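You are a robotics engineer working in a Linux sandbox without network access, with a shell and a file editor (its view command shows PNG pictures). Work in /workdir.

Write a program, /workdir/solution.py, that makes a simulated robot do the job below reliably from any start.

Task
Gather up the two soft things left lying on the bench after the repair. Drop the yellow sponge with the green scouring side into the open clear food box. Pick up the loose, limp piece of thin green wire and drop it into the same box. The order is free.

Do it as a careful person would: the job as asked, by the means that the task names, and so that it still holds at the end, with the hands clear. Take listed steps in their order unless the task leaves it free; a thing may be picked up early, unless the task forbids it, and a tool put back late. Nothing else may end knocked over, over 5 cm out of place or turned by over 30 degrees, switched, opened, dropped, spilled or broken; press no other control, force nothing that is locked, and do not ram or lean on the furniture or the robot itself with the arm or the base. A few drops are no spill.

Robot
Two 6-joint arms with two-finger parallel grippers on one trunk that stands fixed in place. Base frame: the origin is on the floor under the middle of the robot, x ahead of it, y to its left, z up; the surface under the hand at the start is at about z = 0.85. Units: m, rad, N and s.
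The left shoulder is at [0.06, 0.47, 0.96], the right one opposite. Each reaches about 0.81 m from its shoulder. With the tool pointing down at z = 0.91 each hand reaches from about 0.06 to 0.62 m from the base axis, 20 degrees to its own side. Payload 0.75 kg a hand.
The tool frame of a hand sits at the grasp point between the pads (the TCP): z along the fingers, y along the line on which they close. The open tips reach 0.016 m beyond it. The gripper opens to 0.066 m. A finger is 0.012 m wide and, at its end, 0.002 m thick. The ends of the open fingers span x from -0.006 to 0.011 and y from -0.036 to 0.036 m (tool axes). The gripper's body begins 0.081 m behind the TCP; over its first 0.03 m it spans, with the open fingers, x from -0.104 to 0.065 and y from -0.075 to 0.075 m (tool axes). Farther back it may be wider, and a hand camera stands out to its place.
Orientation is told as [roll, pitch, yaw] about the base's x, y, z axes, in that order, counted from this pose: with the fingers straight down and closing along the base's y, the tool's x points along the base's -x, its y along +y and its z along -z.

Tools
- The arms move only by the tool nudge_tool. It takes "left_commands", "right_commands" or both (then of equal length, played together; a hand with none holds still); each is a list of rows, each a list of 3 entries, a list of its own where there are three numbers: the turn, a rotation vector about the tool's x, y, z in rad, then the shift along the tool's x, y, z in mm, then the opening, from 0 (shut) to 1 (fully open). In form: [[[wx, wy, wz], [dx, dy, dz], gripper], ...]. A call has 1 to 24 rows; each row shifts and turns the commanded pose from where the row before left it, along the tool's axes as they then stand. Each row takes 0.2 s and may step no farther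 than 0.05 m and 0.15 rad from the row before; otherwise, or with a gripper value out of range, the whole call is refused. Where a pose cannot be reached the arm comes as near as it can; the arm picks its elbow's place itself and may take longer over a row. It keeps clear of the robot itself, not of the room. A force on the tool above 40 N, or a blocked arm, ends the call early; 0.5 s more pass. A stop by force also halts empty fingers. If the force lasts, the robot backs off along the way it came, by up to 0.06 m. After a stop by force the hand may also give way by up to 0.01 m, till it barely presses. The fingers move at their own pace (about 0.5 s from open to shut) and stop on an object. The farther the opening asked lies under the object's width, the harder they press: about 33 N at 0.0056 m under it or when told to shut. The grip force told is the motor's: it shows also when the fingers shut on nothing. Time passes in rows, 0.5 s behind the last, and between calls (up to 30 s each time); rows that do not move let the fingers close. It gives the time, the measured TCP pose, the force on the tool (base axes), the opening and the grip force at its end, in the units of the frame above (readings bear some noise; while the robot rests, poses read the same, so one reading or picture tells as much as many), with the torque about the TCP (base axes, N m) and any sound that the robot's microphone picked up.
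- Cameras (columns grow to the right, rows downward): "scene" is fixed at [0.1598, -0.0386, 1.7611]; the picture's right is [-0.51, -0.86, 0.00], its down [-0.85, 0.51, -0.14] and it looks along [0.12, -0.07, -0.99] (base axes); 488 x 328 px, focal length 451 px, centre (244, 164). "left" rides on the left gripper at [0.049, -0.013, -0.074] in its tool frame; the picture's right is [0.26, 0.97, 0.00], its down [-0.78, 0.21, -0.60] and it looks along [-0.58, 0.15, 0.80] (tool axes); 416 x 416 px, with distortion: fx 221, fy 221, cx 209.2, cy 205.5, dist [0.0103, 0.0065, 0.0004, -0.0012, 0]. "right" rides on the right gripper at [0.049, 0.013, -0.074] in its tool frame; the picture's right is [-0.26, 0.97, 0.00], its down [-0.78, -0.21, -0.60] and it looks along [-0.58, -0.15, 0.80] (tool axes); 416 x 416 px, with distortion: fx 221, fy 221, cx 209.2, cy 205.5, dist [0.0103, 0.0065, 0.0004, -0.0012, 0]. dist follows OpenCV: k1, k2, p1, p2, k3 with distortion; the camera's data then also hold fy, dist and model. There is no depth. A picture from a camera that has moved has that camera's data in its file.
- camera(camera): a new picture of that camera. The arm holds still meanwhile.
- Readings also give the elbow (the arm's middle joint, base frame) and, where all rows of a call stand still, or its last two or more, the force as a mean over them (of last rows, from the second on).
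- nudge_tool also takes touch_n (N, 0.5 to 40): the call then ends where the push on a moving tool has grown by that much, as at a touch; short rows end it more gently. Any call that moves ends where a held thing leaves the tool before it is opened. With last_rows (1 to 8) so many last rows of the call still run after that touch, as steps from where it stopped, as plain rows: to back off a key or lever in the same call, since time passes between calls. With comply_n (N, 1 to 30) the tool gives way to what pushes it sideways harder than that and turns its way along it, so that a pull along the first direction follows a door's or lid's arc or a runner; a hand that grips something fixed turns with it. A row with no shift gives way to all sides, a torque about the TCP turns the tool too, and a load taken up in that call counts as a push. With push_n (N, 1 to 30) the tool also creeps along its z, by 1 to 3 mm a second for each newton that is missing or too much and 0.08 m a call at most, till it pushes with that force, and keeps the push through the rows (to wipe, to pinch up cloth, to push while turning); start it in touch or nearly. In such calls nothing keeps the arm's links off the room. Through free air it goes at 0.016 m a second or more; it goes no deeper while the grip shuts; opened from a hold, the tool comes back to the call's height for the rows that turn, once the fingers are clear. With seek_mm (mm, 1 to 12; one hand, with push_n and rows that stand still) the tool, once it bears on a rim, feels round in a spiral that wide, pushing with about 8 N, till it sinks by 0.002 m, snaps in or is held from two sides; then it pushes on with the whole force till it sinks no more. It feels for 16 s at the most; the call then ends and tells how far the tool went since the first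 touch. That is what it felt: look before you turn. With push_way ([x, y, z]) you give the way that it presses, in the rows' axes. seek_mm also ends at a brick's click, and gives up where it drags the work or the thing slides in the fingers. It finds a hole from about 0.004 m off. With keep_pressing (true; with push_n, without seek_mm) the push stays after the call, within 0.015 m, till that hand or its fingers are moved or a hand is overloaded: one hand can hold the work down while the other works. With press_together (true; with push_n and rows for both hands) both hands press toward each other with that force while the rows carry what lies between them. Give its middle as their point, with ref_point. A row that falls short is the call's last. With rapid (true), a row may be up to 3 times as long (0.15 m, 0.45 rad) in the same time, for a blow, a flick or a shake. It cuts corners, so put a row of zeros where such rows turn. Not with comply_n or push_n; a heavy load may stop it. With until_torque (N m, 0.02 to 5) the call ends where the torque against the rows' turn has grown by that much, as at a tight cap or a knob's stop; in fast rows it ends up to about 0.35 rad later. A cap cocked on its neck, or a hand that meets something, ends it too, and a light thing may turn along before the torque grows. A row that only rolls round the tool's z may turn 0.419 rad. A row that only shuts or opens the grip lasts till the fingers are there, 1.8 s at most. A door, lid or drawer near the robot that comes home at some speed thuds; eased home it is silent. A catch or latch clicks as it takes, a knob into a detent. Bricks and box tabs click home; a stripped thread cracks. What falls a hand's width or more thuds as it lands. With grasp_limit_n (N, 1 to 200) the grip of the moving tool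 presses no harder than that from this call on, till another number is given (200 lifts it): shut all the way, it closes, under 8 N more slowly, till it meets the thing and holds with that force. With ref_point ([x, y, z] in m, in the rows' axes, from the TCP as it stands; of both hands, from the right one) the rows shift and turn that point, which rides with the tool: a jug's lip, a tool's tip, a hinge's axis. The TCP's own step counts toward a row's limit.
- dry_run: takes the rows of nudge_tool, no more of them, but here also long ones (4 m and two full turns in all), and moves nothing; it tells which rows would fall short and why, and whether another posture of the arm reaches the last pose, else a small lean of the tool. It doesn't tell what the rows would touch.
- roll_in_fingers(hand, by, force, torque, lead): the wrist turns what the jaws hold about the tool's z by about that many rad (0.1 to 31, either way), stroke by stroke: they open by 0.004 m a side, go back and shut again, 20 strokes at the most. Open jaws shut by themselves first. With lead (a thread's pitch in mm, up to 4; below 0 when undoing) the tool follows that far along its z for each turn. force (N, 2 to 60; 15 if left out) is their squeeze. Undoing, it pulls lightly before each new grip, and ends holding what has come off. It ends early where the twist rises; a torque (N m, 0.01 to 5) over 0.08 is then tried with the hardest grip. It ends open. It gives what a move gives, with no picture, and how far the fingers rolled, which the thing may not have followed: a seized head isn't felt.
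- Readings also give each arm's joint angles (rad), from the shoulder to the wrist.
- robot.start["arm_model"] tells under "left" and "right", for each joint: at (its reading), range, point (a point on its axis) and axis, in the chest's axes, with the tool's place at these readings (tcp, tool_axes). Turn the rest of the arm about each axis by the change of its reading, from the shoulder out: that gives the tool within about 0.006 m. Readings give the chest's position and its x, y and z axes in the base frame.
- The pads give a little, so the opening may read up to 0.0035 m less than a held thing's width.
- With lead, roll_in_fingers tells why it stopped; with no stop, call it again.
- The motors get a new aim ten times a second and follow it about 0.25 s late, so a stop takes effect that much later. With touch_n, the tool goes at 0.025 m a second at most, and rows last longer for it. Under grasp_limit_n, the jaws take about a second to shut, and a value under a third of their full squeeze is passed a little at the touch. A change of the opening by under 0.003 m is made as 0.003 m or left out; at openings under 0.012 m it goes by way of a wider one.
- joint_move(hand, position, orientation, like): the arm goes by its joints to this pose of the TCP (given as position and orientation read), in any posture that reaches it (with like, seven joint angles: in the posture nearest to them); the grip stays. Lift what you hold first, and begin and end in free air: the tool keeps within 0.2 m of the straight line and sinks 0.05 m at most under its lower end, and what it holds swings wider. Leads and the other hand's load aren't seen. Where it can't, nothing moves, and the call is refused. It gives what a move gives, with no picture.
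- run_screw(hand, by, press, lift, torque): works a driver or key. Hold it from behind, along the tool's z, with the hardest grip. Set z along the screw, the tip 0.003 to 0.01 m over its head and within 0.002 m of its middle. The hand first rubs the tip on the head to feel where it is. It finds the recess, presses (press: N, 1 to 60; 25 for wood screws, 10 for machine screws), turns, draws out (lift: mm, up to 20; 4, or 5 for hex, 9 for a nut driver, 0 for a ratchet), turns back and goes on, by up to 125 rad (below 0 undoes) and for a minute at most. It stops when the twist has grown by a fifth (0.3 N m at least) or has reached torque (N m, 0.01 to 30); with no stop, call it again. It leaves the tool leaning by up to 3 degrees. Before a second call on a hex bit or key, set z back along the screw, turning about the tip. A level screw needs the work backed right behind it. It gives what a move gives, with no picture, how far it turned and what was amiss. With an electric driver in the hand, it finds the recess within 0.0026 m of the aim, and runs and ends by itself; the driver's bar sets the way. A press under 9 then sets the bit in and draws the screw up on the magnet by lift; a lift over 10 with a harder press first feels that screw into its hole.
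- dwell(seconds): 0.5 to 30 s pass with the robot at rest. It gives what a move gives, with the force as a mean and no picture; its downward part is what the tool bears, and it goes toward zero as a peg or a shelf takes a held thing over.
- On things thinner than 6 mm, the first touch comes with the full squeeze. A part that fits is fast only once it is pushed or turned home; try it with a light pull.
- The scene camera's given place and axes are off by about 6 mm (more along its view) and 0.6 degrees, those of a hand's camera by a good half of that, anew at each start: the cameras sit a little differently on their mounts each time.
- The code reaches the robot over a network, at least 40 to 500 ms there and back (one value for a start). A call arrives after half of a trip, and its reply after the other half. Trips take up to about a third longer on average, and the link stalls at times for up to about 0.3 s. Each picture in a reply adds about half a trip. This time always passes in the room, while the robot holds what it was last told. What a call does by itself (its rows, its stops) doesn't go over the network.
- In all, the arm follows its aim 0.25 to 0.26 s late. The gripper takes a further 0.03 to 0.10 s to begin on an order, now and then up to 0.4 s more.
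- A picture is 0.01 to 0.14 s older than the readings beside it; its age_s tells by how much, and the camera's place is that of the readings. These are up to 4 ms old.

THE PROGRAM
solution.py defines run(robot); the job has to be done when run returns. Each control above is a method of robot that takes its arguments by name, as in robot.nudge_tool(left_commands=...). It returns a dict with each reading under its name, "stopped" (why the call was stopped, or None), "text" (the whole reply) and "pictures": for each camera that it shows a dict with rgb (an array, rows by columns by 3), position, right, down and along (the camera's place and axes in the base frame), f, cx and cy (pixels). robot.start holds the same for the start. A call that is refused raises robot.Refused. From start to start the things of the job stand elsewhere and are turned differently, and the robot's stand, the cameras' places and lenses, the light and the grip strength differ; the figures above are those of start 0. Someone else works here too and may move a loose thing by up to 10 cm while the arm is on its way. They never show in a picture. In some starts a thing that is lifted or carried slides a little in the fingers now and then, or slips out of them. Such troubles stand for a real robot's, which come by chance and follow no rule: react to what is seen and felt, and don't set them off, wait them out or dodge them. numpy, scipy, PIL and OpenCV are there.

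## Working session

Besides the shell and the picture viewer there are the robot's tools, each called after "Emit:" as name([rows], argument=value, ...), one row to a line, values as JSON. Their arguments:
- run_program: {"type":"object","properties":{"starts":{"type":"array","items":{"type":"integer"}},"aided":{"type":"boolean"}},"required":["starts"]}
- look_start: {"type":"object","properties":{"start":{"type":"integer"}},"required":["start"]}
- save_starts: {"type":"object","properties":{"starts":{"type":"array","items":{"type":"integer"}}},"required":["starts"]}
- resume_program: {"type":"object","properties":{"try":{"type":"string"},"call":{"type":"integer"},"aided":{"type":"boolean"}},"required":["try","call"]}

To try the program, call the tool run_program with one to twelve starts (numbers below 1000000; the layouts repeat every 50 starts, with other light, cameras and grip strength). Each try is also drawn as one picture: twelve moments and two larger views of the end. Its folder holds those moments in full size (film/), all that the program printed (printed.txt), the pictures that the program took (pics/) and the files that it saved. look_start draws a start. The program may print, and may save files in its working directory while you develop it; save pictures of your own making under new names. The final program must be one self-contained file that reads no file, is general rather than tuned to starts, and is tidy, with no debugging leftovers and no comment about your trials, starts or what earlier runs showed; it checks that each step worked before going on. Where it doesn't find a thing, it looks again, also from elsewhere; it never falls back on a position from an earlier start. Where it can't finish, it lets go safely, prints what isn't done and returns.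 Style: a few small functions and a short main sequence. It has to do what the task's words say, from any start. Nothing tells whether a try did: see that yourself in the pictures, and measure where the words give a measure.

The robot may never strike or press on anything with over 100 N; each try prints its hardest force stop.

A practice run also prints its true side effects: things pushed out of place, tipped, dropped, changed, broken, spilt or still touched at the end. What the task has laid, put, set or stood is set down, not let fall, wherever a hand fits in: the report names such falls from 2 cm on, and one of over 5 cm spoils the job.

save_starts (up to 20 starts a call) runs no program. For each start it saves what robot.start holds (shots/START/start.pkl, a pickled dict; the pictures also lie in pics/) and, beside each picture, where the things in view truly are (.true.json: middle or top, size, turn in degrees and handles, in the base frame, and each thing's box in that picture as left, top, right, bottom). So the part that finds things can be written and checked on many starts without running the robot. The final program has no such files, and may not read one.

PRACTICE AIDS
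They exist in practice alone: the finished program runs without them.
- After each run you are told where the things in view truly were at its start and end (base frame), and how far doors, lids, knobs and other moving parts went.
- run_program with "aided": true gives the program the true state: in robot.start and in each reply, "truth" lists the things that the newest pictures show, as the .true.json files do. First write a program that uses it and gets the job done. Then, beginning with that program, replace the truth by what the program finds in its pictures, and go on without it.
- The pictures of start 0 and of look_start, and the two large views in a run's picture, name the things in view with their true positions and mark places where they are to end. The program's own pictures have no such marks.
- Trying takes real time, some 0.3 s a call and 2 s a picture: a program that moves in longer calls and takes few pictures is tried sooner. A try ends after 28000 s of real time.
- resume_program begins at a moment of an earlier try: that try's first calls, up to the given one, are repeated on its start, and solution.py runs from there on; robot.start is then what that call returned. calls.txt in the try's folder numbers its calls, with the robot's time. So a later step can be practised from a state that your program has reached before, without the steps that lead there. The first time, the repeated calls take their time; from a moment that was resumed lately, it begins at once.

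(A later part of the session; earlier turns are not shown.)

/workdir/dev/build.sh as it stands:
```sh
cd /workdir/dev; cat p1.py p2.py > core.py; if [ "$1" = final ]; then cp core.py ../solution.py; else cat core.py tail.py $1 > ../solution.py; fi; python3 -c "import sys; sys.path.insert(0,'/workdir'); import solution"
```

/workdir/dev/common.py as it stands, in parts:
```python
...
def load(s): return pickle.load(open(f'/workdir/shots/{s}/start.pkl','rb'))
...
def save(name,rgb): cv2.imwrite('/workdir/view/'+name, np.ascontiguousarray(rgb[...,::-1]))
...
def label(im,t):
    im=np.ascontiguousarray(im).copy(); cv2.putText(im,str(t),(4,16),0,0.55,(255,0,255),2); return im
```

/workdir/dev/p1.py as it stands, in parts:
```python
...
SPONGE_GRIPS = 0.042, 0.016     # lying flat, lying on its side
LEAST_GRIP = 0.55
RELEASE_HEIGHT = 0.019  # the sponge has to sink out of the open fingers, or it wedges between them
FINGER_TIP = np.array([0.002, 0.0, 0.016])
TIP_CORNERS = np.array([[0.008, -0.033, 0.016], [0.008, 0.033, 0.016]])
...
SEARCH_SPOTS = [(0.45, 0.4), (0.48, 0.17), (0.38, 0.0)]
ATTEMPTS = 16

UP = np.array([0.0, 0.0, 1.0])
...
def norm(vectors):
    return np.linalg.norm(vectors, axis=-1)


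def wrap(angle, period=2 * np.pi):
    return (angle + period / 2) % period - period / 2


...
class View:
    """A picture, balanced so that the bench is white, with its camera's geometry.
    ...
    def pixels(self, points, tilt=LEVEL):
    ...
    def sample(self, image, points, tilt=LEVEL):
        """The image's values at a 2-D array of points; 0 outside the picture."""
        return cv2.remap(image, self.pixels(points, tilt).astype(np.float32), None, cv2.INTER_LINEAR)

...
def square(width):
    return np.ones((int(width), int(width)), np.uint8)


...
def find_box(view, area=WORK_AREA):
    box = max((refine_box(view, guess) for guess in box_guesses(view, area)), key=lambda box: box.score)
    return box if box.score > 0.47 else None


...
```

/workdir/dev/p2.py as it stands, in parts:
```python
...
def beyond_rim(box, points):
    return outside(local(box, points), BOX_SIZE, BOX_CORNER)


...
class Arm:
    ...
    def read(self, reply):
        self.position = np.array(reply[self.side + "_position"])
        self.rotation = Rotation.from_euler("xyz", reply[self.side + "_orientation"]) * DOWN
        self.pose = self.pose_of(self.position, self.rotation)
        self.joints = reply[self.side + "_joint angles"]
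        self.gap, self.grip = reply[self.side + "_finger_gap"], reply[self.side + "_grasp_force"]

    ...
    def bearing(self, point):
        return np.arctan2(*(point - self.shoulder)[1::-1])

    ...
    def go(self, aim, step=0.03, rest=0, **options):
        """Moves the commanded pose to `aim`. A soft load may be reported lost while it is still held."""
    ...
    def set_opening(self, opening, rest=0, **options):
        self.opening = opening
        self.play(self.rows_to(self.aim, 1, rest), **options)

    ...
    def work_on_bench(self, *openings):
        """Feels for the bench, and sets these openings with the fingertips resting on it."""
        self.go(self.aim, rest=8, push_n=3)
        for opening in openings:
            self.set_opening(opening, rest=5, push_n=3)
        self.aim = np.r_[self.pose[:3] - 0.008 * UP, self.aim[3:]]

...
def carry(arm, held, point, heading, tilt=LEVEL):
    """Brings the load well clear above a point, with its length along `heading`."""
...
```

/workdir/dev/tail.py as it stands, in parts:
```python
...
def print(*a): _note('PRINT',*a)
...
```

```bash
cd /workdir/dev; cat p2.py
```

```text
def sponge_corners(sponge):
    corners = np.mgrid[-0.5:1, -0.5:1, -1:1].reshape(3, -1).T * sponge.size
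    return turn(sponge.yaw).apply(corners) + sponge.top


def beyond_rim(box, points):
    return outside(local(box, points), BOX_SIZE, BOX_CORNER)


def sponge_is_in(view, box):
    sponge = find_sponge(view)
    if sponge is None:
        return False
    middle = view.pivot + (box.tilt * sponge.tilt.inv()).apply(sponge_corners(sponge).mean(0) - view.pivot)
    return beyond_rim(box, middle) < -0.018 and middle[2] < box.top[2] - 0.008


def wire_is_in(view, box):
    for pixels in wire_strands(view):
        on_floor = beyond_rim(box, view.on_plane(pixels, box.top[2] - BOX_SIZE[2] + 0.004, box.tilt))
        at_rim = beyond_rim(box, view.on_plane(pixels, box.top[2], box.tilt))
        if np.median(on_floor) < -0.011 and np.minimum(on_floor, at_rim).max() < 0:
            return True
    return False


def finger_corner(view, corner, other):
    """The pixel of the open fingertip's corner that should be at `corner`, or None if it is unclear."""
    corner, other = view.pixels(np.array([corner, other]))
    column, row = np.round(corner).astype(int) - 34
    inward = (other - corner) / norm(other - corner)
    window = cv2.resize(view.rgb[row:row + 68, column:column + 68], None, fx=4, fy=4)
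    dark = window.mean(-1) < (np.percentile(window, 3) + np.percentile(window, 80)) / 2
    labels = cv2.connectedComponents((dark & (window[..., 1] - window[..., 0] < 0.06)).astype(np.uint8))[1]
    outer = 0 if inward[0] > 0 else -1
    finger = labels == 1 + np.argmax(np.bincount(labels[:, outer], minlength=2)[1:])
    if finger.mean() < 0.03 or finger[0].any() or finger[:, -1 - outer].any():
        return None
    pixels = (np.argwhere(finger)[:, ::-1] + 0.5) / 4 - 0.5 + [column, row]
    return pixels[np.argmax(pixels @ (inward - [0, 1.2]))]


def true_eye(view, corners, pixels):
    """Where the camera has to be to show the two corners at these pixels."""
    across = [np.eye(3) - np.outer(ray, ray) / (ray @ ray) for ray in view.rays(pixels)]
    eye = np.linalg.solve(sum(across), sum(a @ corner for a, corner in zip(across, corners)))
    fits = norm(across[0] @ (eye - corners[0])) < 0.001 and norm(eye - view.origin) < 0.018
    return eye if fits else view.origin


# ---------------------------------------------------------------- moving

class Setback(Exception):
    """A step did not work; the attempt has to be made anew."""


def rotation_of(pose):
    return Rotation.from_euler("zxy", pose[3:]) * DOWN


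def rotation_of_camera(picture):
    return Rotation.from_matrix(np.transpose([picture["right"], picture["down"], picture["along"]]))


def tcp_of(pose):
    return pose[:3] + rotation_of(pose).apply(HAND_LENGTH * UP)


class Arm:
    """One arm. A pose is the wrist's position, the tool's yaw, and its lean about x and y."""

    def __init__(self, robot, side):
        self.robot, self.side = robot, side
        self.outward = 1 if side == "left" else -1
        self.shoulder = np.array([0.06, 0.47 * self.outward, 0.96])
        self.read(robot.start)
        self.aim, self.opening = self.pose, OPEN
        self.pick_pose = self.pick_grip = None
        picture = robot.start["pictures"][side]
        self.camera_offset = self.rotation.inv().apply(picture["position"] - self.position)
        self.camera_rotation = self.rotation.inv() * rotation_of_camera(picture)
        self.corner_pixels = [], []
        self.view_of(picture)

    def read(self, reply):
        self.position = np.array(reply[self.side + "_position"])
        self.rotation = Rotation.from_euler("xyz", reply[self.side + "_orientation"]) * DOWN
        self.pose = self.pose_of(self.position, self.rotation)
        self.joints = reply[self.side + "_joint angles"]
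        self.gap, self.grip = reply[self.side + "_finger_gap"], reply[self.side + "_grasp_force"]

    def pose_of(self, position, rotation):
        yaw, *lean = (rotation * DOWN.inv()).as_euler("zxy")
        yaw = wrap(yaw + 0.6 * self.outward) - 0.6 * self.outward
        return np.r_[position - rotation.apply(HAND_LENGTH * UP), yaw, lean]

    def place(self, offset, tilt=LEVEL):
        """Where points given in the tool's axes are."""
        return self.position + (tilt * self.rotation).apply(offset)

    def distance(self, points):
        return norm((points - self.shoulder)[..., :2])

    def bearing(self, point):
        return np.arctan2(*(point - self.shoulder)[1::-1])

    def holds(self):
        return self.grip > LEAST_GRIP and self.opening < OPEN

    def reach(self, point, heading, offset=(0, 0, 0), tilt=LEVEL, near=None, roll_cost=3, roll=0):
        """The most upright pose that brings `offset` (tool axes) to `point`, and its cost.

        The fingers close across `heading`, with the yaw nearest to `near` or to the arm's bearing.
        """
        near = self.bearing(point) if near is None else near
        rolls, pitches = np.radians(np.mgrid[-50:51, -50:51].reshape(2, -1))
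        yaws = np.full_like(rolls, near + wrap(heading - near, np.pi))
        rotations = Rotation.from_euler("xyz", np.c_[rolls, pitches, yaws]) * DOWN
        positions, rotations = point - rotations.apply(offset), tilt.inv() * rotations
        lack = norm(positions - rotations.apply(HAND_LENGTH * UP) - self.shoulder) - ARM_LENGTH
        costs = pitches ** 2 + roll_cost * (rolls - roll) ** 2 + 1000 * lack.clip(0)
        best = np.argmin(costs)
        return self.pose_of(positions[best], rotations[best]), costs[best]

    def rows_to(self, aim, step, rest):
        """Even rows from the commanded pose to `aim`, with `rest` still ones after them."""
        change = aim - self.aim
        swing = norm(change[4:])
        count = 1 + int(max((norm(change[:3]) + HAND_LENGTH * swing) / step, (abs(change[3]) + swing) / 0.14))
        poses = [self.aim + change * min(1, k / count) for k in range(count + rest + 1)]
        return [[(rotation_of(a).inv() * rotation_of(b)).as_rotvec().tolist(),
                 (1000 * rotation_of(a).inv().apply(tcp_of(b) - tcp_of(a))).tolist(), self.opening / OPEN]
                for a, b in zip(poses, poses[1:])]

    def play(self, rows, **options):
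        """Returns why the rows ended early, or None."""
        for first in range(0, len(rows), 24):
            reply = self.robot.nudge_tool(**{self.side + "_commands": rows[first:first + 24]}, **options)
            self.read(reply)
            if reply["stopped"] or "out of reach" in reply["text"]:
                self.aim = self.pose
                return reply["stopped"] or f"the {self.side} arm fell short"
        return None

    def go(self, aim, step=0.03, rest=0, **options):
        """Moves the commanded pose to `aim`. A soft load may be reported lost while it is still held."""
        for _ in range(8):
            trouble = self.play(self.rows_to(aim, step, rest), **options)
            if trouble is None:
                self.aim = aim
                return
            if not ("left the tool" in trouble and self.holds()):
                break
        raise Setback(trouble)

    def close_in(self, point, offset, tilt=LEVEL, within=0.001):
        """Brings `offset` (tool axes) down to `point`.

        Shoulder and elbow stick when they reverse, so they only sink; the wrist steers.
        """
        for _ in range(8):
            x, y, z = point - self.place(offset, tilt)
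            if np.hypot(x, y) < within and z > -0.002:
                return
            sink = min(0.75 * z, -0.002) if z <= -0.002 else 0
            self.go(self.aim + [0, 0, sink, 0, y / HAND_LENGTH, -x / HAND_LENGTH], 0.012)

    def set_opening(self, opening, rest=0, **options):
        self.opening = opening
        self.play(self.rows_to(self.aim, 1, rest), **options)

    def rise(self, height=TRAVEL_HEIGHT):
        """Goes straight up to that height, leaning over where the arm gets too short."""
        if tcp_of(self.aim)[2] < height - 0.005:
            pose = self.aim + np.r_[(height - tcp_of(self.aim)[2]) * UP, 0, 0, 0]
            if norm(pose[:3] - self.shoulder) > ARM_LENGTH:
                pose = self.reach(tcp_of(pose), self.aim[3], near=self.aim[3], roll_cost=1)[0]
            self.go(pose, 0.02)

    def note_pick(self, grip):
        self.pick_pose, self.pick_grip = self.pose, grip

    def release_opening(self):
        return min(self.pick_grip + 0.028, OPEN)

    def return_to_pick(self):
        """Goes back down to just above where the last load was picked up."""
        if norm((self.pose - self.pick_pose)[:2]) > 0.04:
            self.rise()
            self.go(self.reach(np.r_[tcp_of(self.pick_pose)[:2], TRAVEL_HEIGHT], self.pick_pose[3],
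                               near=self.pick_pose[3])[0])
        self.go(self.pick_pose + np.r_[RELEASE_HEIGHT * UP, 0, 0, 0], 0.015)

    def work_on_bench(self, *openings):
        """Feels for the bench, and sets these openings with the fingertips resting on it."""
        self.go(self.aim, rest=8, push_n=3)
        for opening in openings:
            self.set_opening(opening, rest=5, push_n=3)
        self.aim = np.r_[self.pose[:3] - 0.008 * UP, self.aim[3:]]

    def park(self):
        """Goes out of the scene camera's way; the move by joints sets the commanded pose exactly."""
        position, orientation = [0.24, 0.56 * self.outward, BENCH + 0.25], [0, 0, -0.3 * self.outward]
        if norm(self.position - position) > 0.05:
            self.rise()
            self.opening = OPEN
            self.go(self.pose_of(position, turn(orientation[2]) * DOWN), 0.04)
            self.read(self.robot.joint_move(hand=self.side, position=position, orientation=orientation,
                                            like=self.joints))

    def view_of(self, picture):
        """A picture of the hand camera, corrected by the open fingertips for how it sits on its mount."""
        self.rotation = rotation_of_camera(picture) * self.camera_rotation.inv()
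        self.position = picture["position"] - self.rotation.apply(self.camera_offset)
        view, corners = View(picture, self.position), self.place(TIP_CORNERS)
        if self.gap > OPEN - 0.001 and self.position[2] > BENCH + 0.08:
            for seen, corner, other in zip(self.corner_pixels, corners, corners[::-1]):
                pixel = finger_corner(view, corner, other)
                seen += [] if pixel is None else [pixel]
                seen.sort(key=lambda pixel: pixel[1])
        if all(self.corner_pixels):
            view.origin = true_eye(view, corners, [seen[len(seen) // 2] for seen in self.corner_pixels])
        return view

    def look(self):
        return self.view_of(self.robot.camera(camera=self.side)["pictures"][self.side])

    def look_at(self, point, heading, distance):
        """Brings the open hand over a point and takes a view from there."""
        self.rise()
        self.opening = OPEN
        self.go(self.reach(point, heading, (-0.22 * distance, 0, distance), roll_cost=1)[0])
        return self.look()


# ---------------------------------------------------------------- looking for things

def look_from_above(robot):
    return View(robot.camera(camera="scene")["pictures"]["scene"])


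def search(name, find, arms):
    """Looks round the bench with the hands for what the scene camera does not show."""
    for arm in arms:
        for x, y in SEARCH_SPOTS:
            spot = np.array([x, y * arm.outward, BENCH])
            found = find(arm.look_at(spot, arm.bearing(spot), 0.19))
            if found is not None:
                arm.park()
                return found
        arm.park()
    raise Setback(f"the {name} is not to be seen")


def inspect(arm, rough):
    """Looks into the box; returns the view and the box as this hand sees it in this posture."""
    for distance in (0.115, 0.14, 0.095):
        view = arm.look_at(rough.top, rough.yaw, distance)
        box = find_box(view, area_round(rough.top, 0.04))
        if box and abs(wrap(box.yaw - rough.yaw, np.pi)) < 0.15:
            return view, box._replace(yaw=arm.pose[3] + wrap(box.yaw - arm.pose[3], np.pi))
    raise Setback("the box is not where it was")


def colour_at_tips(arm, within=14):
    """For each fingertip, whether the sponge or the wire's blue-green shows within so many pixels of it."""
    view = arm.look()
    red, green, blue = cv2.split(view.rgb)
    wire = (green - red > 0.03 + 0.2 * green) & (blue - red > 0.015 + 0.1 * green)
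    pixels = np.argwhere(sponge_mask(view) | wire)[:, None, ::-1]
    tips = [arm.place([FINGER_TIP + [x, y, 0] for x in (-0.006, 0, 0.006)]) for y in (-arm.gap / 2, arm.gap / 2)]
    return np.array([np.sum(norm(pixels - view.pixels(tip)).min(1) < within) > 10 for tip in tips])


def load_clings(arm):
    """Whether something stays at a fingertip while the hand swings forward."""
    tips, aim = colour_at_tips(arm), arm.aim
    if tips.any():
        arm.go(aim - [0, 0, 0, 0, 0, 0.35], 0.02)
        tips &= colour_at_tips(arm)
        arm.go(aim, 0.02)
    return tips.any()


def free_spot(scene, box, arms, cell=0.005):
    """A place on the bare bench that both arms reach well."""
    grid = np.mgrid[0.15:0.6:cell, -0.3:0.3:cell, BENCH:1:1][..., 0].transpose(1, 2, 0)
    bare = scene.sample(cv2.erode(scene.rgb.min(-1), square(3)), grid) > 0.5
    bare &= beyond_rim(box, grid.reshape(-1, 3)).reshape(bare.shape) > 0.01
    room = cell * cv2.distanceTransform(bare.astype(np.uint8), cv2.DIST_L2, 5)
    costs = np.max([arm.distance(grid) for arm in arms], axis=0) + 5 * (0.07 - room).clip(0)
    return grid[np.unravel_index(np.argmin(costs), costs.shape)]


# ---------------------------------------------------------------- picking up

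def follow_sponge(view, sponge):
    """The sponge as this view shows it, if it shows it clearly, else as it was seen before."""
    seen = find_sponge(view)
    if seen is None or seen.score < 0.75:
        return sponge
    if norm((seen.top - sponge.top)[:2]) > 0.02:
        raise Setback("the sponge has been moved")
    return seen


def straddle(arm, sponge, side, depth):
    """Brings the open fingertips down past the edges of the sponge, which is as wide as they are.

    The hand is slightly canted: the finger on `side` goes down first, by `depth`, and
    nudges the sponge along, so that the other one just clears its edge.
    """
    yaw = arm.pose[3] + wrap(sponge.yaw - arm.pose[3], np.pi)
    tip = FINGER_TIP + [0, side * OPEN / 2, 0]

    def beside(gap, height):
        top = (sponge.top[2] + BENCH + sponge.size[2]) / 2 + 0.008 * abs(arm.rotation.apply([1, 0, 0])[2])
        return np.r_[sponge.top[:2], top] + turn(yaw).apply([0, side * (OPEN / 2 + gap), height])

    def canted(height):
        return arm.reach(beside(0.003, height), yaw, tip, sponge.tilt, yaw, 30, -side * CANT)[0]

    arm.go(canted(0.05), 0.02)
    sponge = follow_sponge(arm.look(), sponge)
    for height in (0.035, 0.02):
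        arm.go(arm.aim + canted(height) - arm.pose)
    sponge = follow_sponge(arm.look(), sponge)
    for gap, height in ((0.003, -depth), (-0.003, -depth), (-0.004, -0.014)):
        arm.close_in(beside(gap, height), tip, sponge.tilt, 0.0015)
    return sponge


def edge_caught(arm, sponge):
    """Whether a finger is seen to dent or tip the flat-lying sponge; a far leaning hand cannot tell."""
    if sponge.size[1] < SPONGE_GRIPS[0] or norm(arm.pose[4:]) > 0.4:
        return False
    seen = find_sponge(arm.look())
    return seen is None or seen.score < 0.75 or (seen.tilt * sponge.tilt.inv()).magnitude() > 0.08


def pick_sponge(arm, sponge, box):
    """Grips the sponge across its width and lifts it; returns its corners in the tool's axes."""
    expected, sponge = sponge, find_sponge(arm.look_at(sponge.top, sponge.yaw, 0.13))
    if sponge is None or norm((sponge.top - expected.top)[:2]) > 0.05:
        raise Setback("the sponge is not where it was")
    away = np.copysign(1, arm.rotation.apply([0, 1, 0]) @ (sponge.top - box.top))
    for side, depth in ((away, 0.0035), (-away, 0.001), (away, 0.006)):
        sponge = straddle(arm, sponge, side, depth)
        arm.note_pick(SPONGE_GRIPS[0])
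        if not edge_caught(arm, sponge):
            break
    arm.close_in(arm.place((0, 0, 0.013)), (0, 0, 0), within=0.002)
    held = (sponge.tilt * arm.rotation).inv().apply(sponge_corners(sponge) - arm.position)
    for opening in SPONGE_GRIPS:
        if not arm.holds():
            arm.note_pick(opening)
            arm.set_opening(opening)
    arm.rise()
    if not arm.holds():
        raise Setback("the fingers missed the sponge")
    return held - [0, held[:, 1].mean(), 0]


def stretch_of(wire, index):
    """The middle and the direction of the stretch of wire round one of its points."""
    around = wire[norm(wire - wire[index]) < 0.01]
    return around.mean(0), direction(around)


def wire_grasp(wire, box):
    """The stretch to pinch: near the wire's middle, and clear of the box."""
    farthest = norm(wire[:, None] - wire).max(1)
    return stretch_of(wire, np.argmin(farthest + 2 * (0.035 - beyond_rim(box, wire)).clip(0)))


def follow_wire(view, point):
    """The middle of the stretch of wire at the point; the point itself if a finger hides the wire there."""
    for pixels in wire_strands(view):
        piece = view.on_plane(pixels, BENCH)
        if norm(piece - point).min() < 0.015:
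            return stretch_of(piece, np.argmin(norm(piece - point)))[0]
    if view.sample(view.grey, point[None, None]) > 0.4:
        raise Setback("the wire has been moved")
    return point


def pick_wire(arm, wire, box):
    """Pinches the wire and lifts it; returns points in the tool's axes where it may be, flat or hanging."""
    point, heading = wire_grasp(wire, box)
    wire = find_wire(arm.look_at(point, heading, 0.14), area_round(point, 0.08))
    if wire is None or norm(wire - point).min() > 0.05:
        raise Setback("the wire is not where it was")
    point, heading = wire_grasp(wire, box)
    along, across, _ = turn(-heading).apply(wire - point).T
    arm.opening = 0.016
    arm.go(arm.reach(point + 0.045 * UP, heading, FINGER_TIP, near=arm.pose[3])[0])
    for clearance in (0.014, 0.012):
        point = follow_wire(arm.look(), point)
        arm.close_in(point + clearance * UP, FINGER_TIP, within=0.002)
    arm.work_on_bench(0)
    shapes = np.r_[np.c_[along, across, 0 * along], np.c_[along, 0 * along, -np.abs(across)]]
    held = FINGER_TIP + (arm.rotation.inv() * turn(heading)).apply(shapes)
    arm.note_pick(0)
    arm.rise()
    if not colour_at_tips(arm, 30).any():
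        raise Setback("the fingers missed the wire")
    return held


# ---------------------------------------------------------------- letting go

def hand_outline(opening):
    """Points on the fingers' flanks, the camera and the gripper's body, in the tool's axes."""
    back = np.linspace(0, 0.097, 25)
    flanks = [np.c_[x + widening * back, side * (opening / 2 + 0.003 + 0.4 * back), 0.016 - back]
              for side in (-1, 1) for x, widening in ((0.011, 0.2), (-0.006, -0.2))]
    body = [[x, y, -0.081] for x in (-0.104, 0, 0.065) for y in (-0.075, 0, 0.075)]
    return np.vstack(flanks + [body, [0.07, 0, -0.06]])


def depth_of(held, rotation):
    """How far the load or the fingers reach down below the load's middle."""
    return -rotation.apply(np.vstack([held, TIP_CORNERS]) - middle_of(held))[:, 2].min()


def carry(arm, held, point, heading, tilt=LEVEL):
    """Brings the load well clear above a point, with its length along `heading`."""
    height = 0.07
    for _ in range(2):
        pose = arm.reach(point + height * UP, heading + direction(held), middle_of(held), tilt, heading)[0]
        height = 0.04 + depth_of(held, rotation_of(pose))
    arm.go(pose, 0.02)
    if not arm.holds():
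        raise Setback("the load has slipped out of the fingers")


def set_down(arm, held, spot, heading):
    """Lays the load on the bench."""
    carry(arm, held, spot + 0.06 * UP, arm.bearing(spot) + wrap(heading - arm.bearing(spot), np.pi))
    arm.close_in(spot + (depth_of(held, arm.rotation) + RELEASE_HEIGHT) * UP, middle_of(held), within=0.006)
    arm.set_opening(arm.release_opening(), rest=2)


def drop_in(arm, held, box):
    """Lowers the load into the box as far as the opening hand fits, and lets it go."""
    opening, middle = arm.release_opening(), middle_of(held)
    hand = (turn(-box.yaw) * box.tilt * arm.rotation).apply(hand_outline(opening) - middle)
    over_rim = outside(hand, BOX_SIZE, BOX_CORNER) > -BOX_FLANGE
    depth = depth_of(held, box.tilt * arm.rotation)
    for height in (depth + 0.01, max(0.002 - hand[over_rim, 2].min(), depth + 0.01 - BOX_SIZE[2])):
        arm.close_in(box.top + height * UP, middle, box.tilt, 0.002)
    arm.set_opening(opening, rest=2)


def empty_hand(arm):
    """Leaves the hand raised and empty; returns whether it was empty already.

    What is still held is put back. What clings to a finger is stripped off by
    shutting and opening on the bench.
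    """
    for attempt in range(5):
        arm.rise()
        if arm.pick_pose is None or not (arm.holds() or load_clings(arm)):
            arm.pick_pose = None
            return attempt == 0
        arm.return_to_pick()
        if arm.holds():
            arm.set_opening(arm.release_opening(), rest=2)
        else:
            arm.work_on_bench(arm.pick_grip, arm.release_opening())
    return False


# ---------------------------------------------------------------- the job

Item = namedtuple("Item", "name find middle pick is_in")
ITEMS = [Item("wire", find_wire, middle_of, pick_wire, wire_is_in),
         Item("sponge", find_sponge, lambda sponge: sponge.top, pick_sponge, sponge_is_in)]


def drop_cost(arm, box):
    return arm.reach(box.top + 0.06 * UP, box.yaw, FINGER_TIP)[1]


def drops_well(arm, arms, box):
    """Whether this arm is upright enough over the box, or no arm is much better."""
    return drop_cost(arm, box) <= max(MOST_LEAN ** 2, 2 * min(drop_cost(each, box) for each in arms))


def same_place(box, other):
    return norm((box.top - other.top)[:2]) < 0.008 and abs(wrap(box.yaw - other.yaw, np.pi)) < 0.1


def deliver(arm, arms, held, scene, rough, box):
    """Drops the load in the box, following it if it is moved; returns where the scene shows the box.

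    If only the other arm gets at the box, the load is laid down within its reach instead.
    """
    unmoved = False
    for _ in range(4):
        if not drops_well(arm, arms, rough):
            spot = free_spot(scene, rough, arms)
            set_down(arm, held, spot, arms[arms[0] is arm].bearing(spot))
            return None
        carry(arm, held, box.top, box.yaw, box.tilt)
        glimpse = refine_box(look_from_above(arm.robot), rough)
        if unmoved or (glimpse.score > 0.22 and same_place(glimpse, rough)):
            drop_in(arm, held, box)
            return rough
        carry(arm, held, box.top + [0, 0.2 * arm.outward, 0], box.yaw, box.tilt)
        seen = find_box(look_from_above(arm.robot), area_round(rough.top, 0.12))
        if seen is None:
            break
        unmoved = same_place(seen, rough)
        shift, twist = np.r_[(seen.top - rough.top)[:2], 0], wrap(seen.yaw - rough.yaw, np.pi)
        box, rough = box._replace(top=box.top + shift, yaw=box.yaw + twist), seen
    raise Setback("the box is not where it was")


def astray(item, scene, box):
    """The thing, if the scene camera shows it outside the box."""
    thing = item.find(scene)
    return thing if thing is not None and beyond_rim(box, item.middle(thing)) > 0.005 else None


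def fetch(item, arms, scene, rough):
    """One attempt at a thing; returns whether it is then seen in the box."""
    thing = astray(item, scene, rough)
    if thing is None:
        arm = min(arms, key=lambda arm: drop_cost(arm, rough))
        if item.is_in(*inspect(arm, rough)):
            return True
        arm.park()
        thing = search(item.name, item.find, arms)
        if beyond_rim(rough, item.middle(thing)) < -0.015:
            raise Setback(f"the {item.name} is in the box, but not well in")
    spot = item.middle(thing)
    arm = min(arms, key=lambda arm: 100 * max(arm.distance(spot) - PICK_RANGE, 0) + min(drop_cost(arm, rough), 2))
    box = inspect(arm, rough)[1] if drops_well(arm, arms, rough) else rough
    rough = deliver(arm, arms, item.pick(arm, thing, box), scene, rough, box)
    return empty_hand(arm) and rough is not None and item.is_in(*inspect(arm, rough))


def clear_away(arms):
    for arm in arms:
        with suppress(Setback, arm.robot.Refused):
            empty_hand(arm)
        for _ in range(3):
            with suppress(Setback, arm.robot.Refused):
                arm.park()


def run(robot):
    arms = [Arm(robot, "right"), Arm(robot, "left")]
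    left_out, tries = list(ITEMS), dict.fromkeys(ITEMS, 0)
    for _ in range(ATTEMPTS):
        try:
            clear_away(arms)
            scene = look_from_above(robot)
            box = find_box(scene) or search("box", find_box, arms)
            left_out = [item for item in ITEMS if item in left_out or astray(item, scene, box) is not None]
            if not left_out:
                break
            item = min(left_out, key=lambda item: tries[item] // 5)
            tries[item] += 1
            if fetch(item, arms, scene, box):
                left_out.remove(item)
        except (Setback, robot.Refused) as setback:
            print("Starting over:", setback)
    clear_away(arms)
    for item in left_out:
        print(f"Not done: the {item.name} was not seen in the box.")
```

```bash
cd /workdir/dev; cat tail.py; echo ------; cat xh.py; echo ------; cat x7.py; echo -----; cat summ.py
```

```text
# ======================= development harness =======================
import pickle as _pk, sys as _sys, traceback as _tb
_LOG=[]; _TXT=[]; _TR={}
def _note(*a): _TXT.append(' '.join(str(x) for x in a))
def _fmt(o):
    if o is None: return 'None'
    if isinstance(o,Solid): return f"top{np.round(o.top*1000).astype(int)} yaw{np.degrees(o.yaw):.1f} tilt{np.round(np.degrees(o.tilt.as_rotvec()[:2]),1)} h{o.size[2]*1000:.0f} s{o.score:.2f}"
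    if isinstance(o,np.ndarray) and o.ndim==2: return f"n{len(o)} mid{np.round(o.mean(0)*1000).astype(int)} span{norm(np.ptp(o,axis=0))*1000:.0f}"
    if isinstance(o,np.ndarray) and o.dtype!=bool: return str(np.round(o*1000,1))
    return str(o)
def _caller():
    f=_sys._getframe(2); n=[]
    while f and f.f_code.co_name!='run' and f.f_code.co_name!='_run':
        if not f.f_code.co_name.startswith(('_','<')) and f.f_code.co_name not in('go','play','look','nudge_tool','joint_move'): n.append(f.f_code.co_name)
        f=f.f_back
    return '<'.join(n[:2])
def _truth(r):
    for t in r.get('truth') or []:
        if t['name'] in('sponge','food box','green wire'):
            k=(tuple(t['centre']),t.get('yaw'),t.get('top_z'),t.get('tilt'))
            if _TR.get(t['name'])!=k: _TR[t['name']]=k; _note('      TRUE',t['name'],*[x for x in k if x is not None])
class _Proxy:
    def __init__(s,r): s.r=r; s.start=r.start; s.Refused=r.Refused; s.n=0; s.last=r.start; _truth(r.start)
    def camera(s,camera):
        r=s.r.camera(camera=camera); s.n+=1
        _LOG.append(dict(n=s.n,who=_caller(),cam=camera,pic=r['pictures'][camera],read={k:v for k,v in s.last.items() if k not in('pictures','text')},truth=r.get('truth')))
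        _note(s.n,'PIC',len(_LOG)-1,camera,_caller()); _truth(r); return r
    def joint_move(s,**kw): return s._log(s.r.joint_move(**kw),kw['hand'])
    def nudge_tool(s,**kw): return s._log(s.r.nudge_tool(**kw),'left' if 'left_commands' in kw else 'right')
    def _log(s,r,d):
        s.n+=1; s.last=r
        _note(s.n,f"t{r['time_s']}",d[0],_caller(),np.round(np.array(r[d+'_position'])*1000,1),np.round(np.degrees(r[d+'_orientation'])).astype(int),'Fz',r[d+'_ft_force'][2],'gap',r[d+'_finger_gap'],r[d+'_grasp_force'],r['stopped'] or '',[l for l in r['text'].split('\n') if not l.startswith(('left_','right_','chest','time_s','right joints','left joints','truth'))] or ''); _truth(r); return r
_DEPTH=[0]
def _wrap(name):
    f=globals()[name]
    def _g(*a,**k):
        _DEPTH[0]+=1
        try: o=f(*a,**k)
        finally: _DEPTH[0]-=1
        if not _DEPTH[0]:
            _note('    ',name,_fmt(o))
            if _LOG: _LOG[-1].setdefault('out',[]).append((name,tuple(o) if isinstance(o,Solid) else o))
        return o
    globals()[name]=_g
for _n in ('find_box','find_sponge','find_wire','refine_box','colour_at_tips','follow_wire','free_spot','wire_is_in','sponge_is_in'):
    if _n in globals(): _wrap(_n)
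ITEMS=[i._replace(find=globals()[i.find.__name__],is_in=globals()[i.is_in.__name__]) for i in ITEMS]
_print=print
def print(*a): _note('PRINT',*a)
_run=run
def run(robot):
    try: _run(_Proxy(robot))
    except Exception: _note(_tb.format_exc()); _print(_tb.format_exc()[-200:])
    _pk.dump(_LOG,open('log.pkl','wb')); open('notes.txt','w').write('\n'.join(_TXT)+'\n')
------

# ---- experiment helpers (resume friendly)
def _arms(robot):
    pics={s:robot.camera(camera=s)['pictures'][s] for s in('right','left')}
    robot.start=dict(robot.start,pictures=pics)
    return Arm(robot,'right'),Arm(robot,'left')
def _wire(): return _TR.get('green wire')
------
VARIANTS={'P':(0.0014,{}),'Q':(0,dict(grasp_limit_n=7))}
ORDER='PQPQP'*4
_LIM=[{}]
def _wob(self,*openings):
    self.go(self.aim, rest=8, push_n=3, grasp_limit_n=200)
    if len(openings)==1:
        self.set_opening(0.005, rest=5, push_n=3); _G.append(f"{self.gap*1000:.1f}/{self.grip:.0f}")
        self.set_opening(_LIM[0][0], **_LIM[0][1])
    else:
      for opening in openings:
        self.set_opening(opening, rest=5, push_n=3)
    _G.append(f"{self.gap*1000:.1f}/{self.grip:.1f}")
    self.aim = np.r_[self.pose[:3] - 0.008 * UP, self.aim[3:]]
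Arm.holds=lambda s:s.opening<0.01
def colour_at_tips(arm,w=0): return np.array([_wire()[0][2]>0.89])
_G=[]
Arm.work_on_bench=_wob
def _run(robot):
    arms=[Arm(robot,'right'),Arm(robot,'left')]; clear_away(arms); arm=arms[0]
    scene=look_from_above(robot); box,wire=find_box(scene),find_wire(scene); out=[]
    home,heading=wire_grasp(wire,box); errs=0
    try:
      for k,v in enumerate(ORDER):
        _LIM[0]=VARIANTS[v]; _G[:]=[]; i=robot.n
        try:
            if k: wire=np.r_[_wire()[0][:2],BENCH]+np.outer(np.linspace(-.004,.004,5),[np.cos(arm.pose[3]),np.sin(arm.pose[3]),0])
            held=pick_wire(arm,wire,box); lean=np.round(np.degrees(arm.pick_pose[4:])).astype(int)
            _G.append(f"{arm.gap*1000:.1f}/{arm.grip:.1f}")
            carry(arm, held, home+[-0.12,0.08,0.06], 2.0)
            carry(arm, held, home+[0,0,0.03], heading)
            arm.close_in(home+0.025*UP, FINGER_TIP, within=0.006)
            _G.append(f"{arm.gap*1000:.1f}/{arm.grip:.1f}"); before=np.array(_wire()[0])
            arm.set_opening(arm.release_opening(), rest=2)
            arm.rise(); stuck=0; _G[-1]+=' LOST'*int(before[2]<0.858); throw=1000*norm((_wire()[0]-before)[:2])
            while _wire()[0][2]>0.885 and stuck<10:
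                stuck+=1
                arm.return_to_pick(); arm.work_on_bench(0,0.028); arm.rise()
            out.append(f"{v} {i} {lean} {f'STUCK{stuck} ' if stuck else ''}{'>'.join(_G[:4])} throw {throw:.0f}")
            if stuck==10: break
        except Setback as e:
            out.append(f"{v} {i} {'MISS' if 'missed' in str(e) else 'ERR'} {'>'.join(_G)} "+str(e)[:90]); arm.set_opening(0.028); arm.rise(); errs+=1
            if errs>6: break
    finally:
      open('res.txt','w').write('\n'.join(out)+'\n'); _LOG[:]=_LOG[:200]
-----
import sys,glob,re,numpy as np
for d in sorted(glob.glob(f'/workdir/runs/{sys.argv[1]}*'),key=lambda d:(d.split('/')[-1][:3],int(d.split('start')[-1]))):
    try: L=open(d+'/notes.txt').read().split('\n')
    except Exception: print(d,'no notes'); continue
    ev=[]; T={}; t=''
    for l in L:
        m=re.match(r'\d+ t([\d.]+) ',l)
        if m: t=m.group(1)
        m=re.match(r'\s+TRUE (\w+ ?\w*) \(([^)]*)\)(.*)',l)
        if m: T[m.group(1).strip()]=(np.array(eval(m.group(2))),m.group(3).split())
        if l.startswith('PRINT'): ev.append(f'[{t}] '+l[6:].replace('Starting over: ','')[:70])
        if 'Traceback' in l: ev.append('CRASH '+[x for x in L if x][-1][:100])
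        if 'PIC' in l and 'edge_caught' in l: ev.append('e')
        if 'PIC' in l and 'deliver' in l: ev.append('g')
        if 'work_on_bench<empty' in l: ev.append(f'[{t}] strip')
        if 'return_to_pick' in l: ev.append('back')
        if 'PIC' in l and 'search' in l: ev.append('s')
        if re.match(r'\s+free_spot',l): ev.append(f'[{t}] relay'+re.sub(r'\s+',' ',l[14:]))
        if re.match(r'\s+(wire|sponge)_is_in True',l): ev.append(l.split()[0][0].upper()+'in')
        if 'thud' in l: ev.append('thud')
    out=''
    if len(T)==3:
        b,x=T['food box']; a=np.radians(float(x[0])); Rm=np.array([[np.cos(a),np.sin(a),0],[-np.sin(a),np.cos(a),0],[0,0,1]])
        out=' '.join(f"{k[0]}{np.round(Rm@(T[k][0]-[b[0],b[1],.85])*1000).astype(int).tolist()}" for k in ('green wire','sponge'))
    print(d.split('/')[-1],f't={t}',out,'|',' '.join(ev))
```

```bash
cd /workdir/dev; ls ../runs | sed 's/_start.*//' | uniq -c | tail -20; for r in 031 032 033 034; do python3 summ.py $r; done | cut -c1-260; cat ov.py | head -30; cat pics.py
```

```text
      1 019
      1 020
      1 021
      1 022
      1 023
      1 024
      5 025
      3 026
      3 027
      3 028
      3 029
      3 030
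      3 031
      6 032
     12 033
     12 034
      4 035
      3 036
      2 037
      3 038
031_start9 t=412.0 g[259, 143, 1] s[155, -30, 16] | [5.6] relay [390. -25. 850.]
031_start16 t=534.5 g[-11, 246, 1] s[126, 96, 16] | [8.2] relay [405. -85. 850.] back back [157.4] strip
031_start17 t=411.0 g[110, -238, 1] s[-71, -203, 16] | [7.6] relay [345. -35. 850.] back [147.2] strip back [273.5] strip back [359.4] strip
032_start0 t=102.6 g[-15, 2, 9] s[5, -1, 23] | g Win e g Sin
032_start4 t=203.3 g[15, -22, 5] s[-9, 0, 21] | [23.1] relay [360. -30. 850.] g back back [79.8] strip g Win e [148.3] relay [360. -30. 850.] e g Sin
032_start9 t=160.0 g[-27, 1, 9] s[-9, -2, 23] | [22.9] relay [390. -25. 850.] g Win e [100.0] relay [390. -25. 850.] e g Sin
032_start17 t=161.2 g[-14, -16, 5] s[0, 0, 22] | [24.3] relay [345. -35. 850.] g Win e [96.7] relay [345. -35. 850.] e g g g Sin
032_start25 t=199.1 g[24, -18, 5] s[-9, 1, 22] | g back back [60.0] strip back [76.0] strip back [92.2] strip g Win e g Sin
032_start53 t=89.8 g[-4, 7, 5] s[2, 1, 22] | g Win e g Sin
033_start51 t=105.1 g[2, 24, 5] s[3, -1, 21] | g Win e g g g Sin
033_start52 t=115.3 g[-20, -12, 5] s[10, 0, 21] | [26.6] the fingers missed the wire back g Win e g Sin
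033_start55 t=93.9 g[5, -21, 7] s[0, 1, 22] | g Win e g Sin
033_start56 t=159.7 g[-3, -16, 21] s[-8, 3, 24] | g Win e g back back [104.3] strip e g Sin
033_start57 t=155.2 g[-6, 11, 5] s[5, -1, 22] | g back back [49.7] strip back [64.2] strip g Win e g Sin
033_start58 t=103.4 g[-18, -9, 5] s[7, -1, 22] | g Win e g Sin
033_start60 t=106.0 g[-8, 23, 5] s[9, -1, 22] | g Win e g g g Sin
033_start61 t=86.6 g[3, -17, 5] s[0, 0, 22] | g Win e g Sin
033_start62 t=1614.8 g[-166, -449, 2] s[-14, -1, 218] | g [32.5] stopped in row 1 (right hand): the force on the tool passed its limit  back back [53.6] the wire is not where it was [68.6] the wire is not where it was [83.4] the wire is not where it was [98.0]
033_start63 t=92.2 g[10, -7, 5] s[-3, 0, 22] | g Win e g Sin
033_start64 t=106.8 g[9, -11, 5] s[-7, -3, 22] | g Win e g Sin
033_start65 t=91.6 g[15, -23, 7] s[-4, -2, 22] | g Win e g Sin
034_start50 t=176.6 g[-15, -6, 6] s[5, 0, 23] | g back back [54.3] strip back [70.3] strip g g g Win e g Sin
034_start54 t=365.1 g[4, 17, 6] s[-8, -1, 23] | [29.1] the fingers missed the wire back [62.4] relay [365. -30. 850.] back back [92.0] strip back [109.5] strip back [126.6] strip back [143.8] strip back [161.1] strip back [178.5] strip [211.9] relay [365. -30.
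034_start59 t=308.8 g[-5, -21, 6] s[2, 1, 23] | [23.6] relay [410. -35. 850.] back back [44.1] strip back [58.5] strip back [73.6] strip back [89.3] strip back [103.8] strip back [119.7] strip back [134.8] strip [164.7] relay [410. -35. 850.] g Win e [233.5] r
034_start62 t=104.4 g[32, -11, 5] s[9, 0, 22] | g g g Win e g g g Sin
034_start66 t=753.3 g[-2, -4, 39] s[-8, -1, 20] | [25.4] relay [405. -70. 850.] back back [48.6] strip back [64.8] strip back [80.2] strip back [96.4] strip back [112.7] strip back [128.7] strip [157.5] relay [405. -70. 850.] back back [180.9] strip back [196.
034_start67 t=168.2 g[14, 9, 6] s[-7, -2, 23] | [23.5] relay [335. -35. 850.] g Win e [105.0] relay [335. -35. 850.] e g Sin
034_start68 t=104.0 g[36, -10, 9] s[0, 1, 21] | g Win e g Sin
034_start69 t=164.1 g[1, -18, 5] s[1, 0, 22] | [25.5] relay [345. -20. 850.] g Win e [98.4] relay [345. -20. 850.] e g g g Sin
034_start70 t=153.8 g[-2, 5, 5] s[0, 1, 22] | [23.2] relay [305. 0. 850.] g Win e [97.1] relay [305. 0. 850.] e g Sin
034_start71 t=103.7 g[-4, 16, 5] s[9, 0, 22] | g Win e g g g Sin
034_start72 t=89.2 g[-5, -9, 5] s[-9, 1, 22] | g Win e g Sin
034_start73 t=148.3 g[3, 26, 5] s[-4, 1, 21] | g back back [50.4] strip g Win e g g g Sin
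import sys; from common import *; import core as c
run=sys.argv[1]; log=pickle.load(open(glob.glob(f'/workdir/runs/{run}')[0]+'/log.pkl','rb')); k=float(sys.argv[3]) if len(sys.argv)>3 else 0.8
ims=[]
for i in map(int,sys.argv[2].split(',')):
    e=log[i]; im=np.ascontiguousarray(e['pic']['rgb']).copy()
    v=c.View(e['pic'],None if e['cam']=='scene' else np.array(e['read'][e['cam']+'_position']))
    if len(sys.argv)>4:
        for ct in cv2.findContours(c.sponge_mask(v),cv2.RETR_EXTERNAL,cv2.CHAIN_APPROX_NONE)[0]: im[ct[:,0,1],ct[:,0,0]]=(255,0,0)
    ims.append(label(cv2.resize(im,None,fx=k,fy=k,interpolation=cv2.INTER_AREA),f"{i} {e['who'][:12]}"))
save('a.png',grid(ims,min(len(ims),int(1500/416/k))))
import sys; from common import *
run=sys.argv[1]; log=pickle.load(open(glob.glob(f'/workdir/runs/{run}')[0]+'/log.pkl','rb'))
idx=[int(a) for a in sys.argv[2].split(',')] if len(sys.argv)>2 else range(len(log)); k=float(sys.argv[3]) if len(sys.argv)>3 else 0.6
ims=[label(cv2.resize(log[i]['pic']['rgb'],None,fx=k*416/log[i]['pic']['rgb'].shape[1],fy=k*416/log[i]['pic']['rgb'].shape[1],interpolation=cv2.INTER_AREA),f"{i} {log[i]['who'][:12]}") for i in idx]
save('a.png',grid(ims,min(len(ims),int(1500/416/k))))
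```

```bash
cd /workdir/dev; python3 - <<'E'
import re
s=open('p1.py').read()
s=s.replace('LEAST_GRIP = 0.55\n','LEAST_GRIP = 0.55\nGENTLE_SQUEEZE, FULL_SQUEEZE = 7, 200   # a hard squeeze makes the wire stick to the pads\n')
s=s.replace('ATTEMPTS = 16','ATTEMPTS, PATIENCE = 24, 8     # in all; at one thing before turning to the other')
open('p1.py','w').write(s)
s=open('p2.py').read()
s=s.replace("self.go(self.aim, rest=8, push_n=3)\n","self.go(self.aim, rest=8, push_n=3, grasp_limit_n=FULL_SQUEEZE)\n")
s=s.replace("    arm.work_on_bench(0)\n","    arm.work_on_bench(0.005)\n    arm.set_opening(0, grasp_limit_n=GENTLE_SQUEEZE)\n")
s=s.replace("            arm.set_opening(opening)\n","            arm.set_opening(opening, grasp_limit_n=FULL_SQUEEZE)\n")
s=s.replace("tries[item] // 5","tries[item] // PATIENCE")
s=s.replace('''    """Lays the load on the bench."""
    carry(arm, held, spot + 0.06 * UP, arm.bearing(spot) + wrap(heading - arm.bearing(spot), np.pi))
''','''    """Lays the load on the bench; the wire's hanging ends are laid out on the way down."""
    carry(arm, held, spot + 0.06 * UP, arm.bearing(spot) + wrap(heading - arm.bearing(spot), np.pi))
    if arm.pick_grip == 0:
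        held = FINGER_TIP[None]
''')
open('p2.py','w').write(s)
E
cat > fs.py <<'E'
import sys; from common import *; import core as c
class A:
    def __init__(s,o): s.shoulder=np.array([.06,.47*o,.96])
    def distance(s,p): return c.norm((p-s.shoulder)[...,:2])
arms=[A(-1),A(1)]
def spot(scene,box,w,r,cell=0.005):
    grid = np.mgrid[0.15:0.6:cell, -0.3:0.3:cell, c.BENCH:1:1][..., 0].transpose(1, 2, 0)
    bare = scene.sample(cv2.erode(scene.rgb.min(-1), c.square(3)), grid) > 0.5
    bare &= c.beyond_rim(box, grid.reshape(-1, 3)).reshape(bare.shape) > 0.01
    room = cell * cv2.distanceTransform(bare.astype(np.uint8), cv2.DIST_L2, 5)
    costs = np.max([arm.distance(grid) for arm in arms], axis=0) + w * (r - room).clip(0)
    i=np.unravel_index(np.argmin(costs), costs.shape)
    return grid[i],room[i],max(a.distance(grid[i]) for a in arms)
ims=[]
for d in sys.argv[1].split(','):
    log=pickle.load(open(glob.glob(f'/workdir/runs/{d}')[0]+'/log.pkl','rb'))
    e=log[0]; v=c.View(e['pic']); box=c.find_box(v); im=cv2.resize(e['pic']['rgb'],None,fx=1,fy=1)
    o=d
    for (w,r),col in zip(((5,.07),(15,.075)),((255,0,0),(0,0,255))):
        p,room,dist=spot(v,box,w,r); o+=f"  {np.round(p[:2]*1000)} room{room*1000:.0f} d{dist*1000:.0f}"
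        px=v.pixels(p[None])[0]; cv2.circle(im,tuple(int(a) for a in px),4,col,-1)
    print(o); ims.append(label(im,d))
save('a.png',grid(ims,3))
E
sh build.sh; python3 fs.py 034_start54,034_start59,034_start66,034_start67,034_start69,034_start70,034_start73,032_start4,032_start9
```

```text
034_start54  [365. -30.] room70 d586  [370. -40.] room75 d597
034_start59  [410. -35.] room70 d614  [420. -35.] room75 d620
034_start66  [405. -70.] room70 d641  [410. -80.] room75 d652
034_start67  [335. -35.] room70 d575  [340. -40.] room75 d582
034_start69  [345. -20.] room70 d567  [350. -25.] room75 d574
034_start70  [305.   0.] room70 d530  [310.   0.] room75 d532
034_start73  [395.  90.] room70 d653  [400. 100.] room75 d664
032_start4  [360. -30.] room71 d583  [365. -35.] room75 d590
032_start9  [390. -25.] room70 d595  [395. -30.] room75 d602
```

View /workdir/view/a.png

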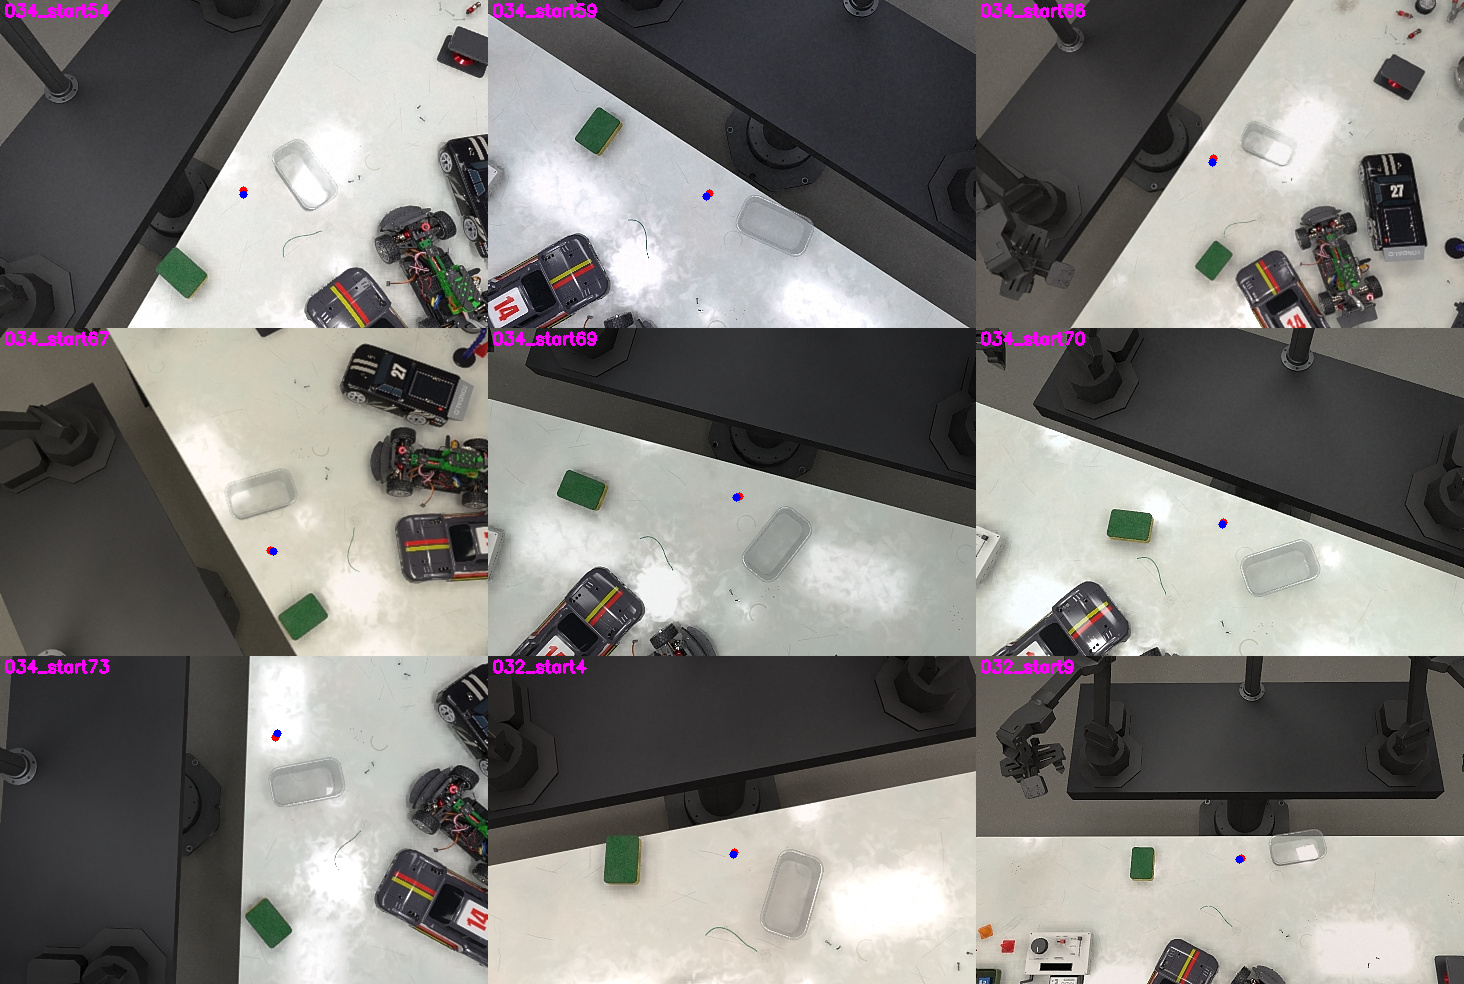

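```bash
cd /workdir/dev; sed -i 's/+ 5 \* (0.07 - room).clip(0)/+ 15 * (0.075 - room).clip(0)/' p2.py; grep -n "room" p2.py; sh build.sh
```

```text
292:    room = cell * cv2.distanceTransform(bare.astype(np.uint8), cv2.DIST_L2, 5)
293:    costs = np.max([arm.distance(grid) for arm in arms], axis=0) + 15 * (0.075 - room).clip(0)
```

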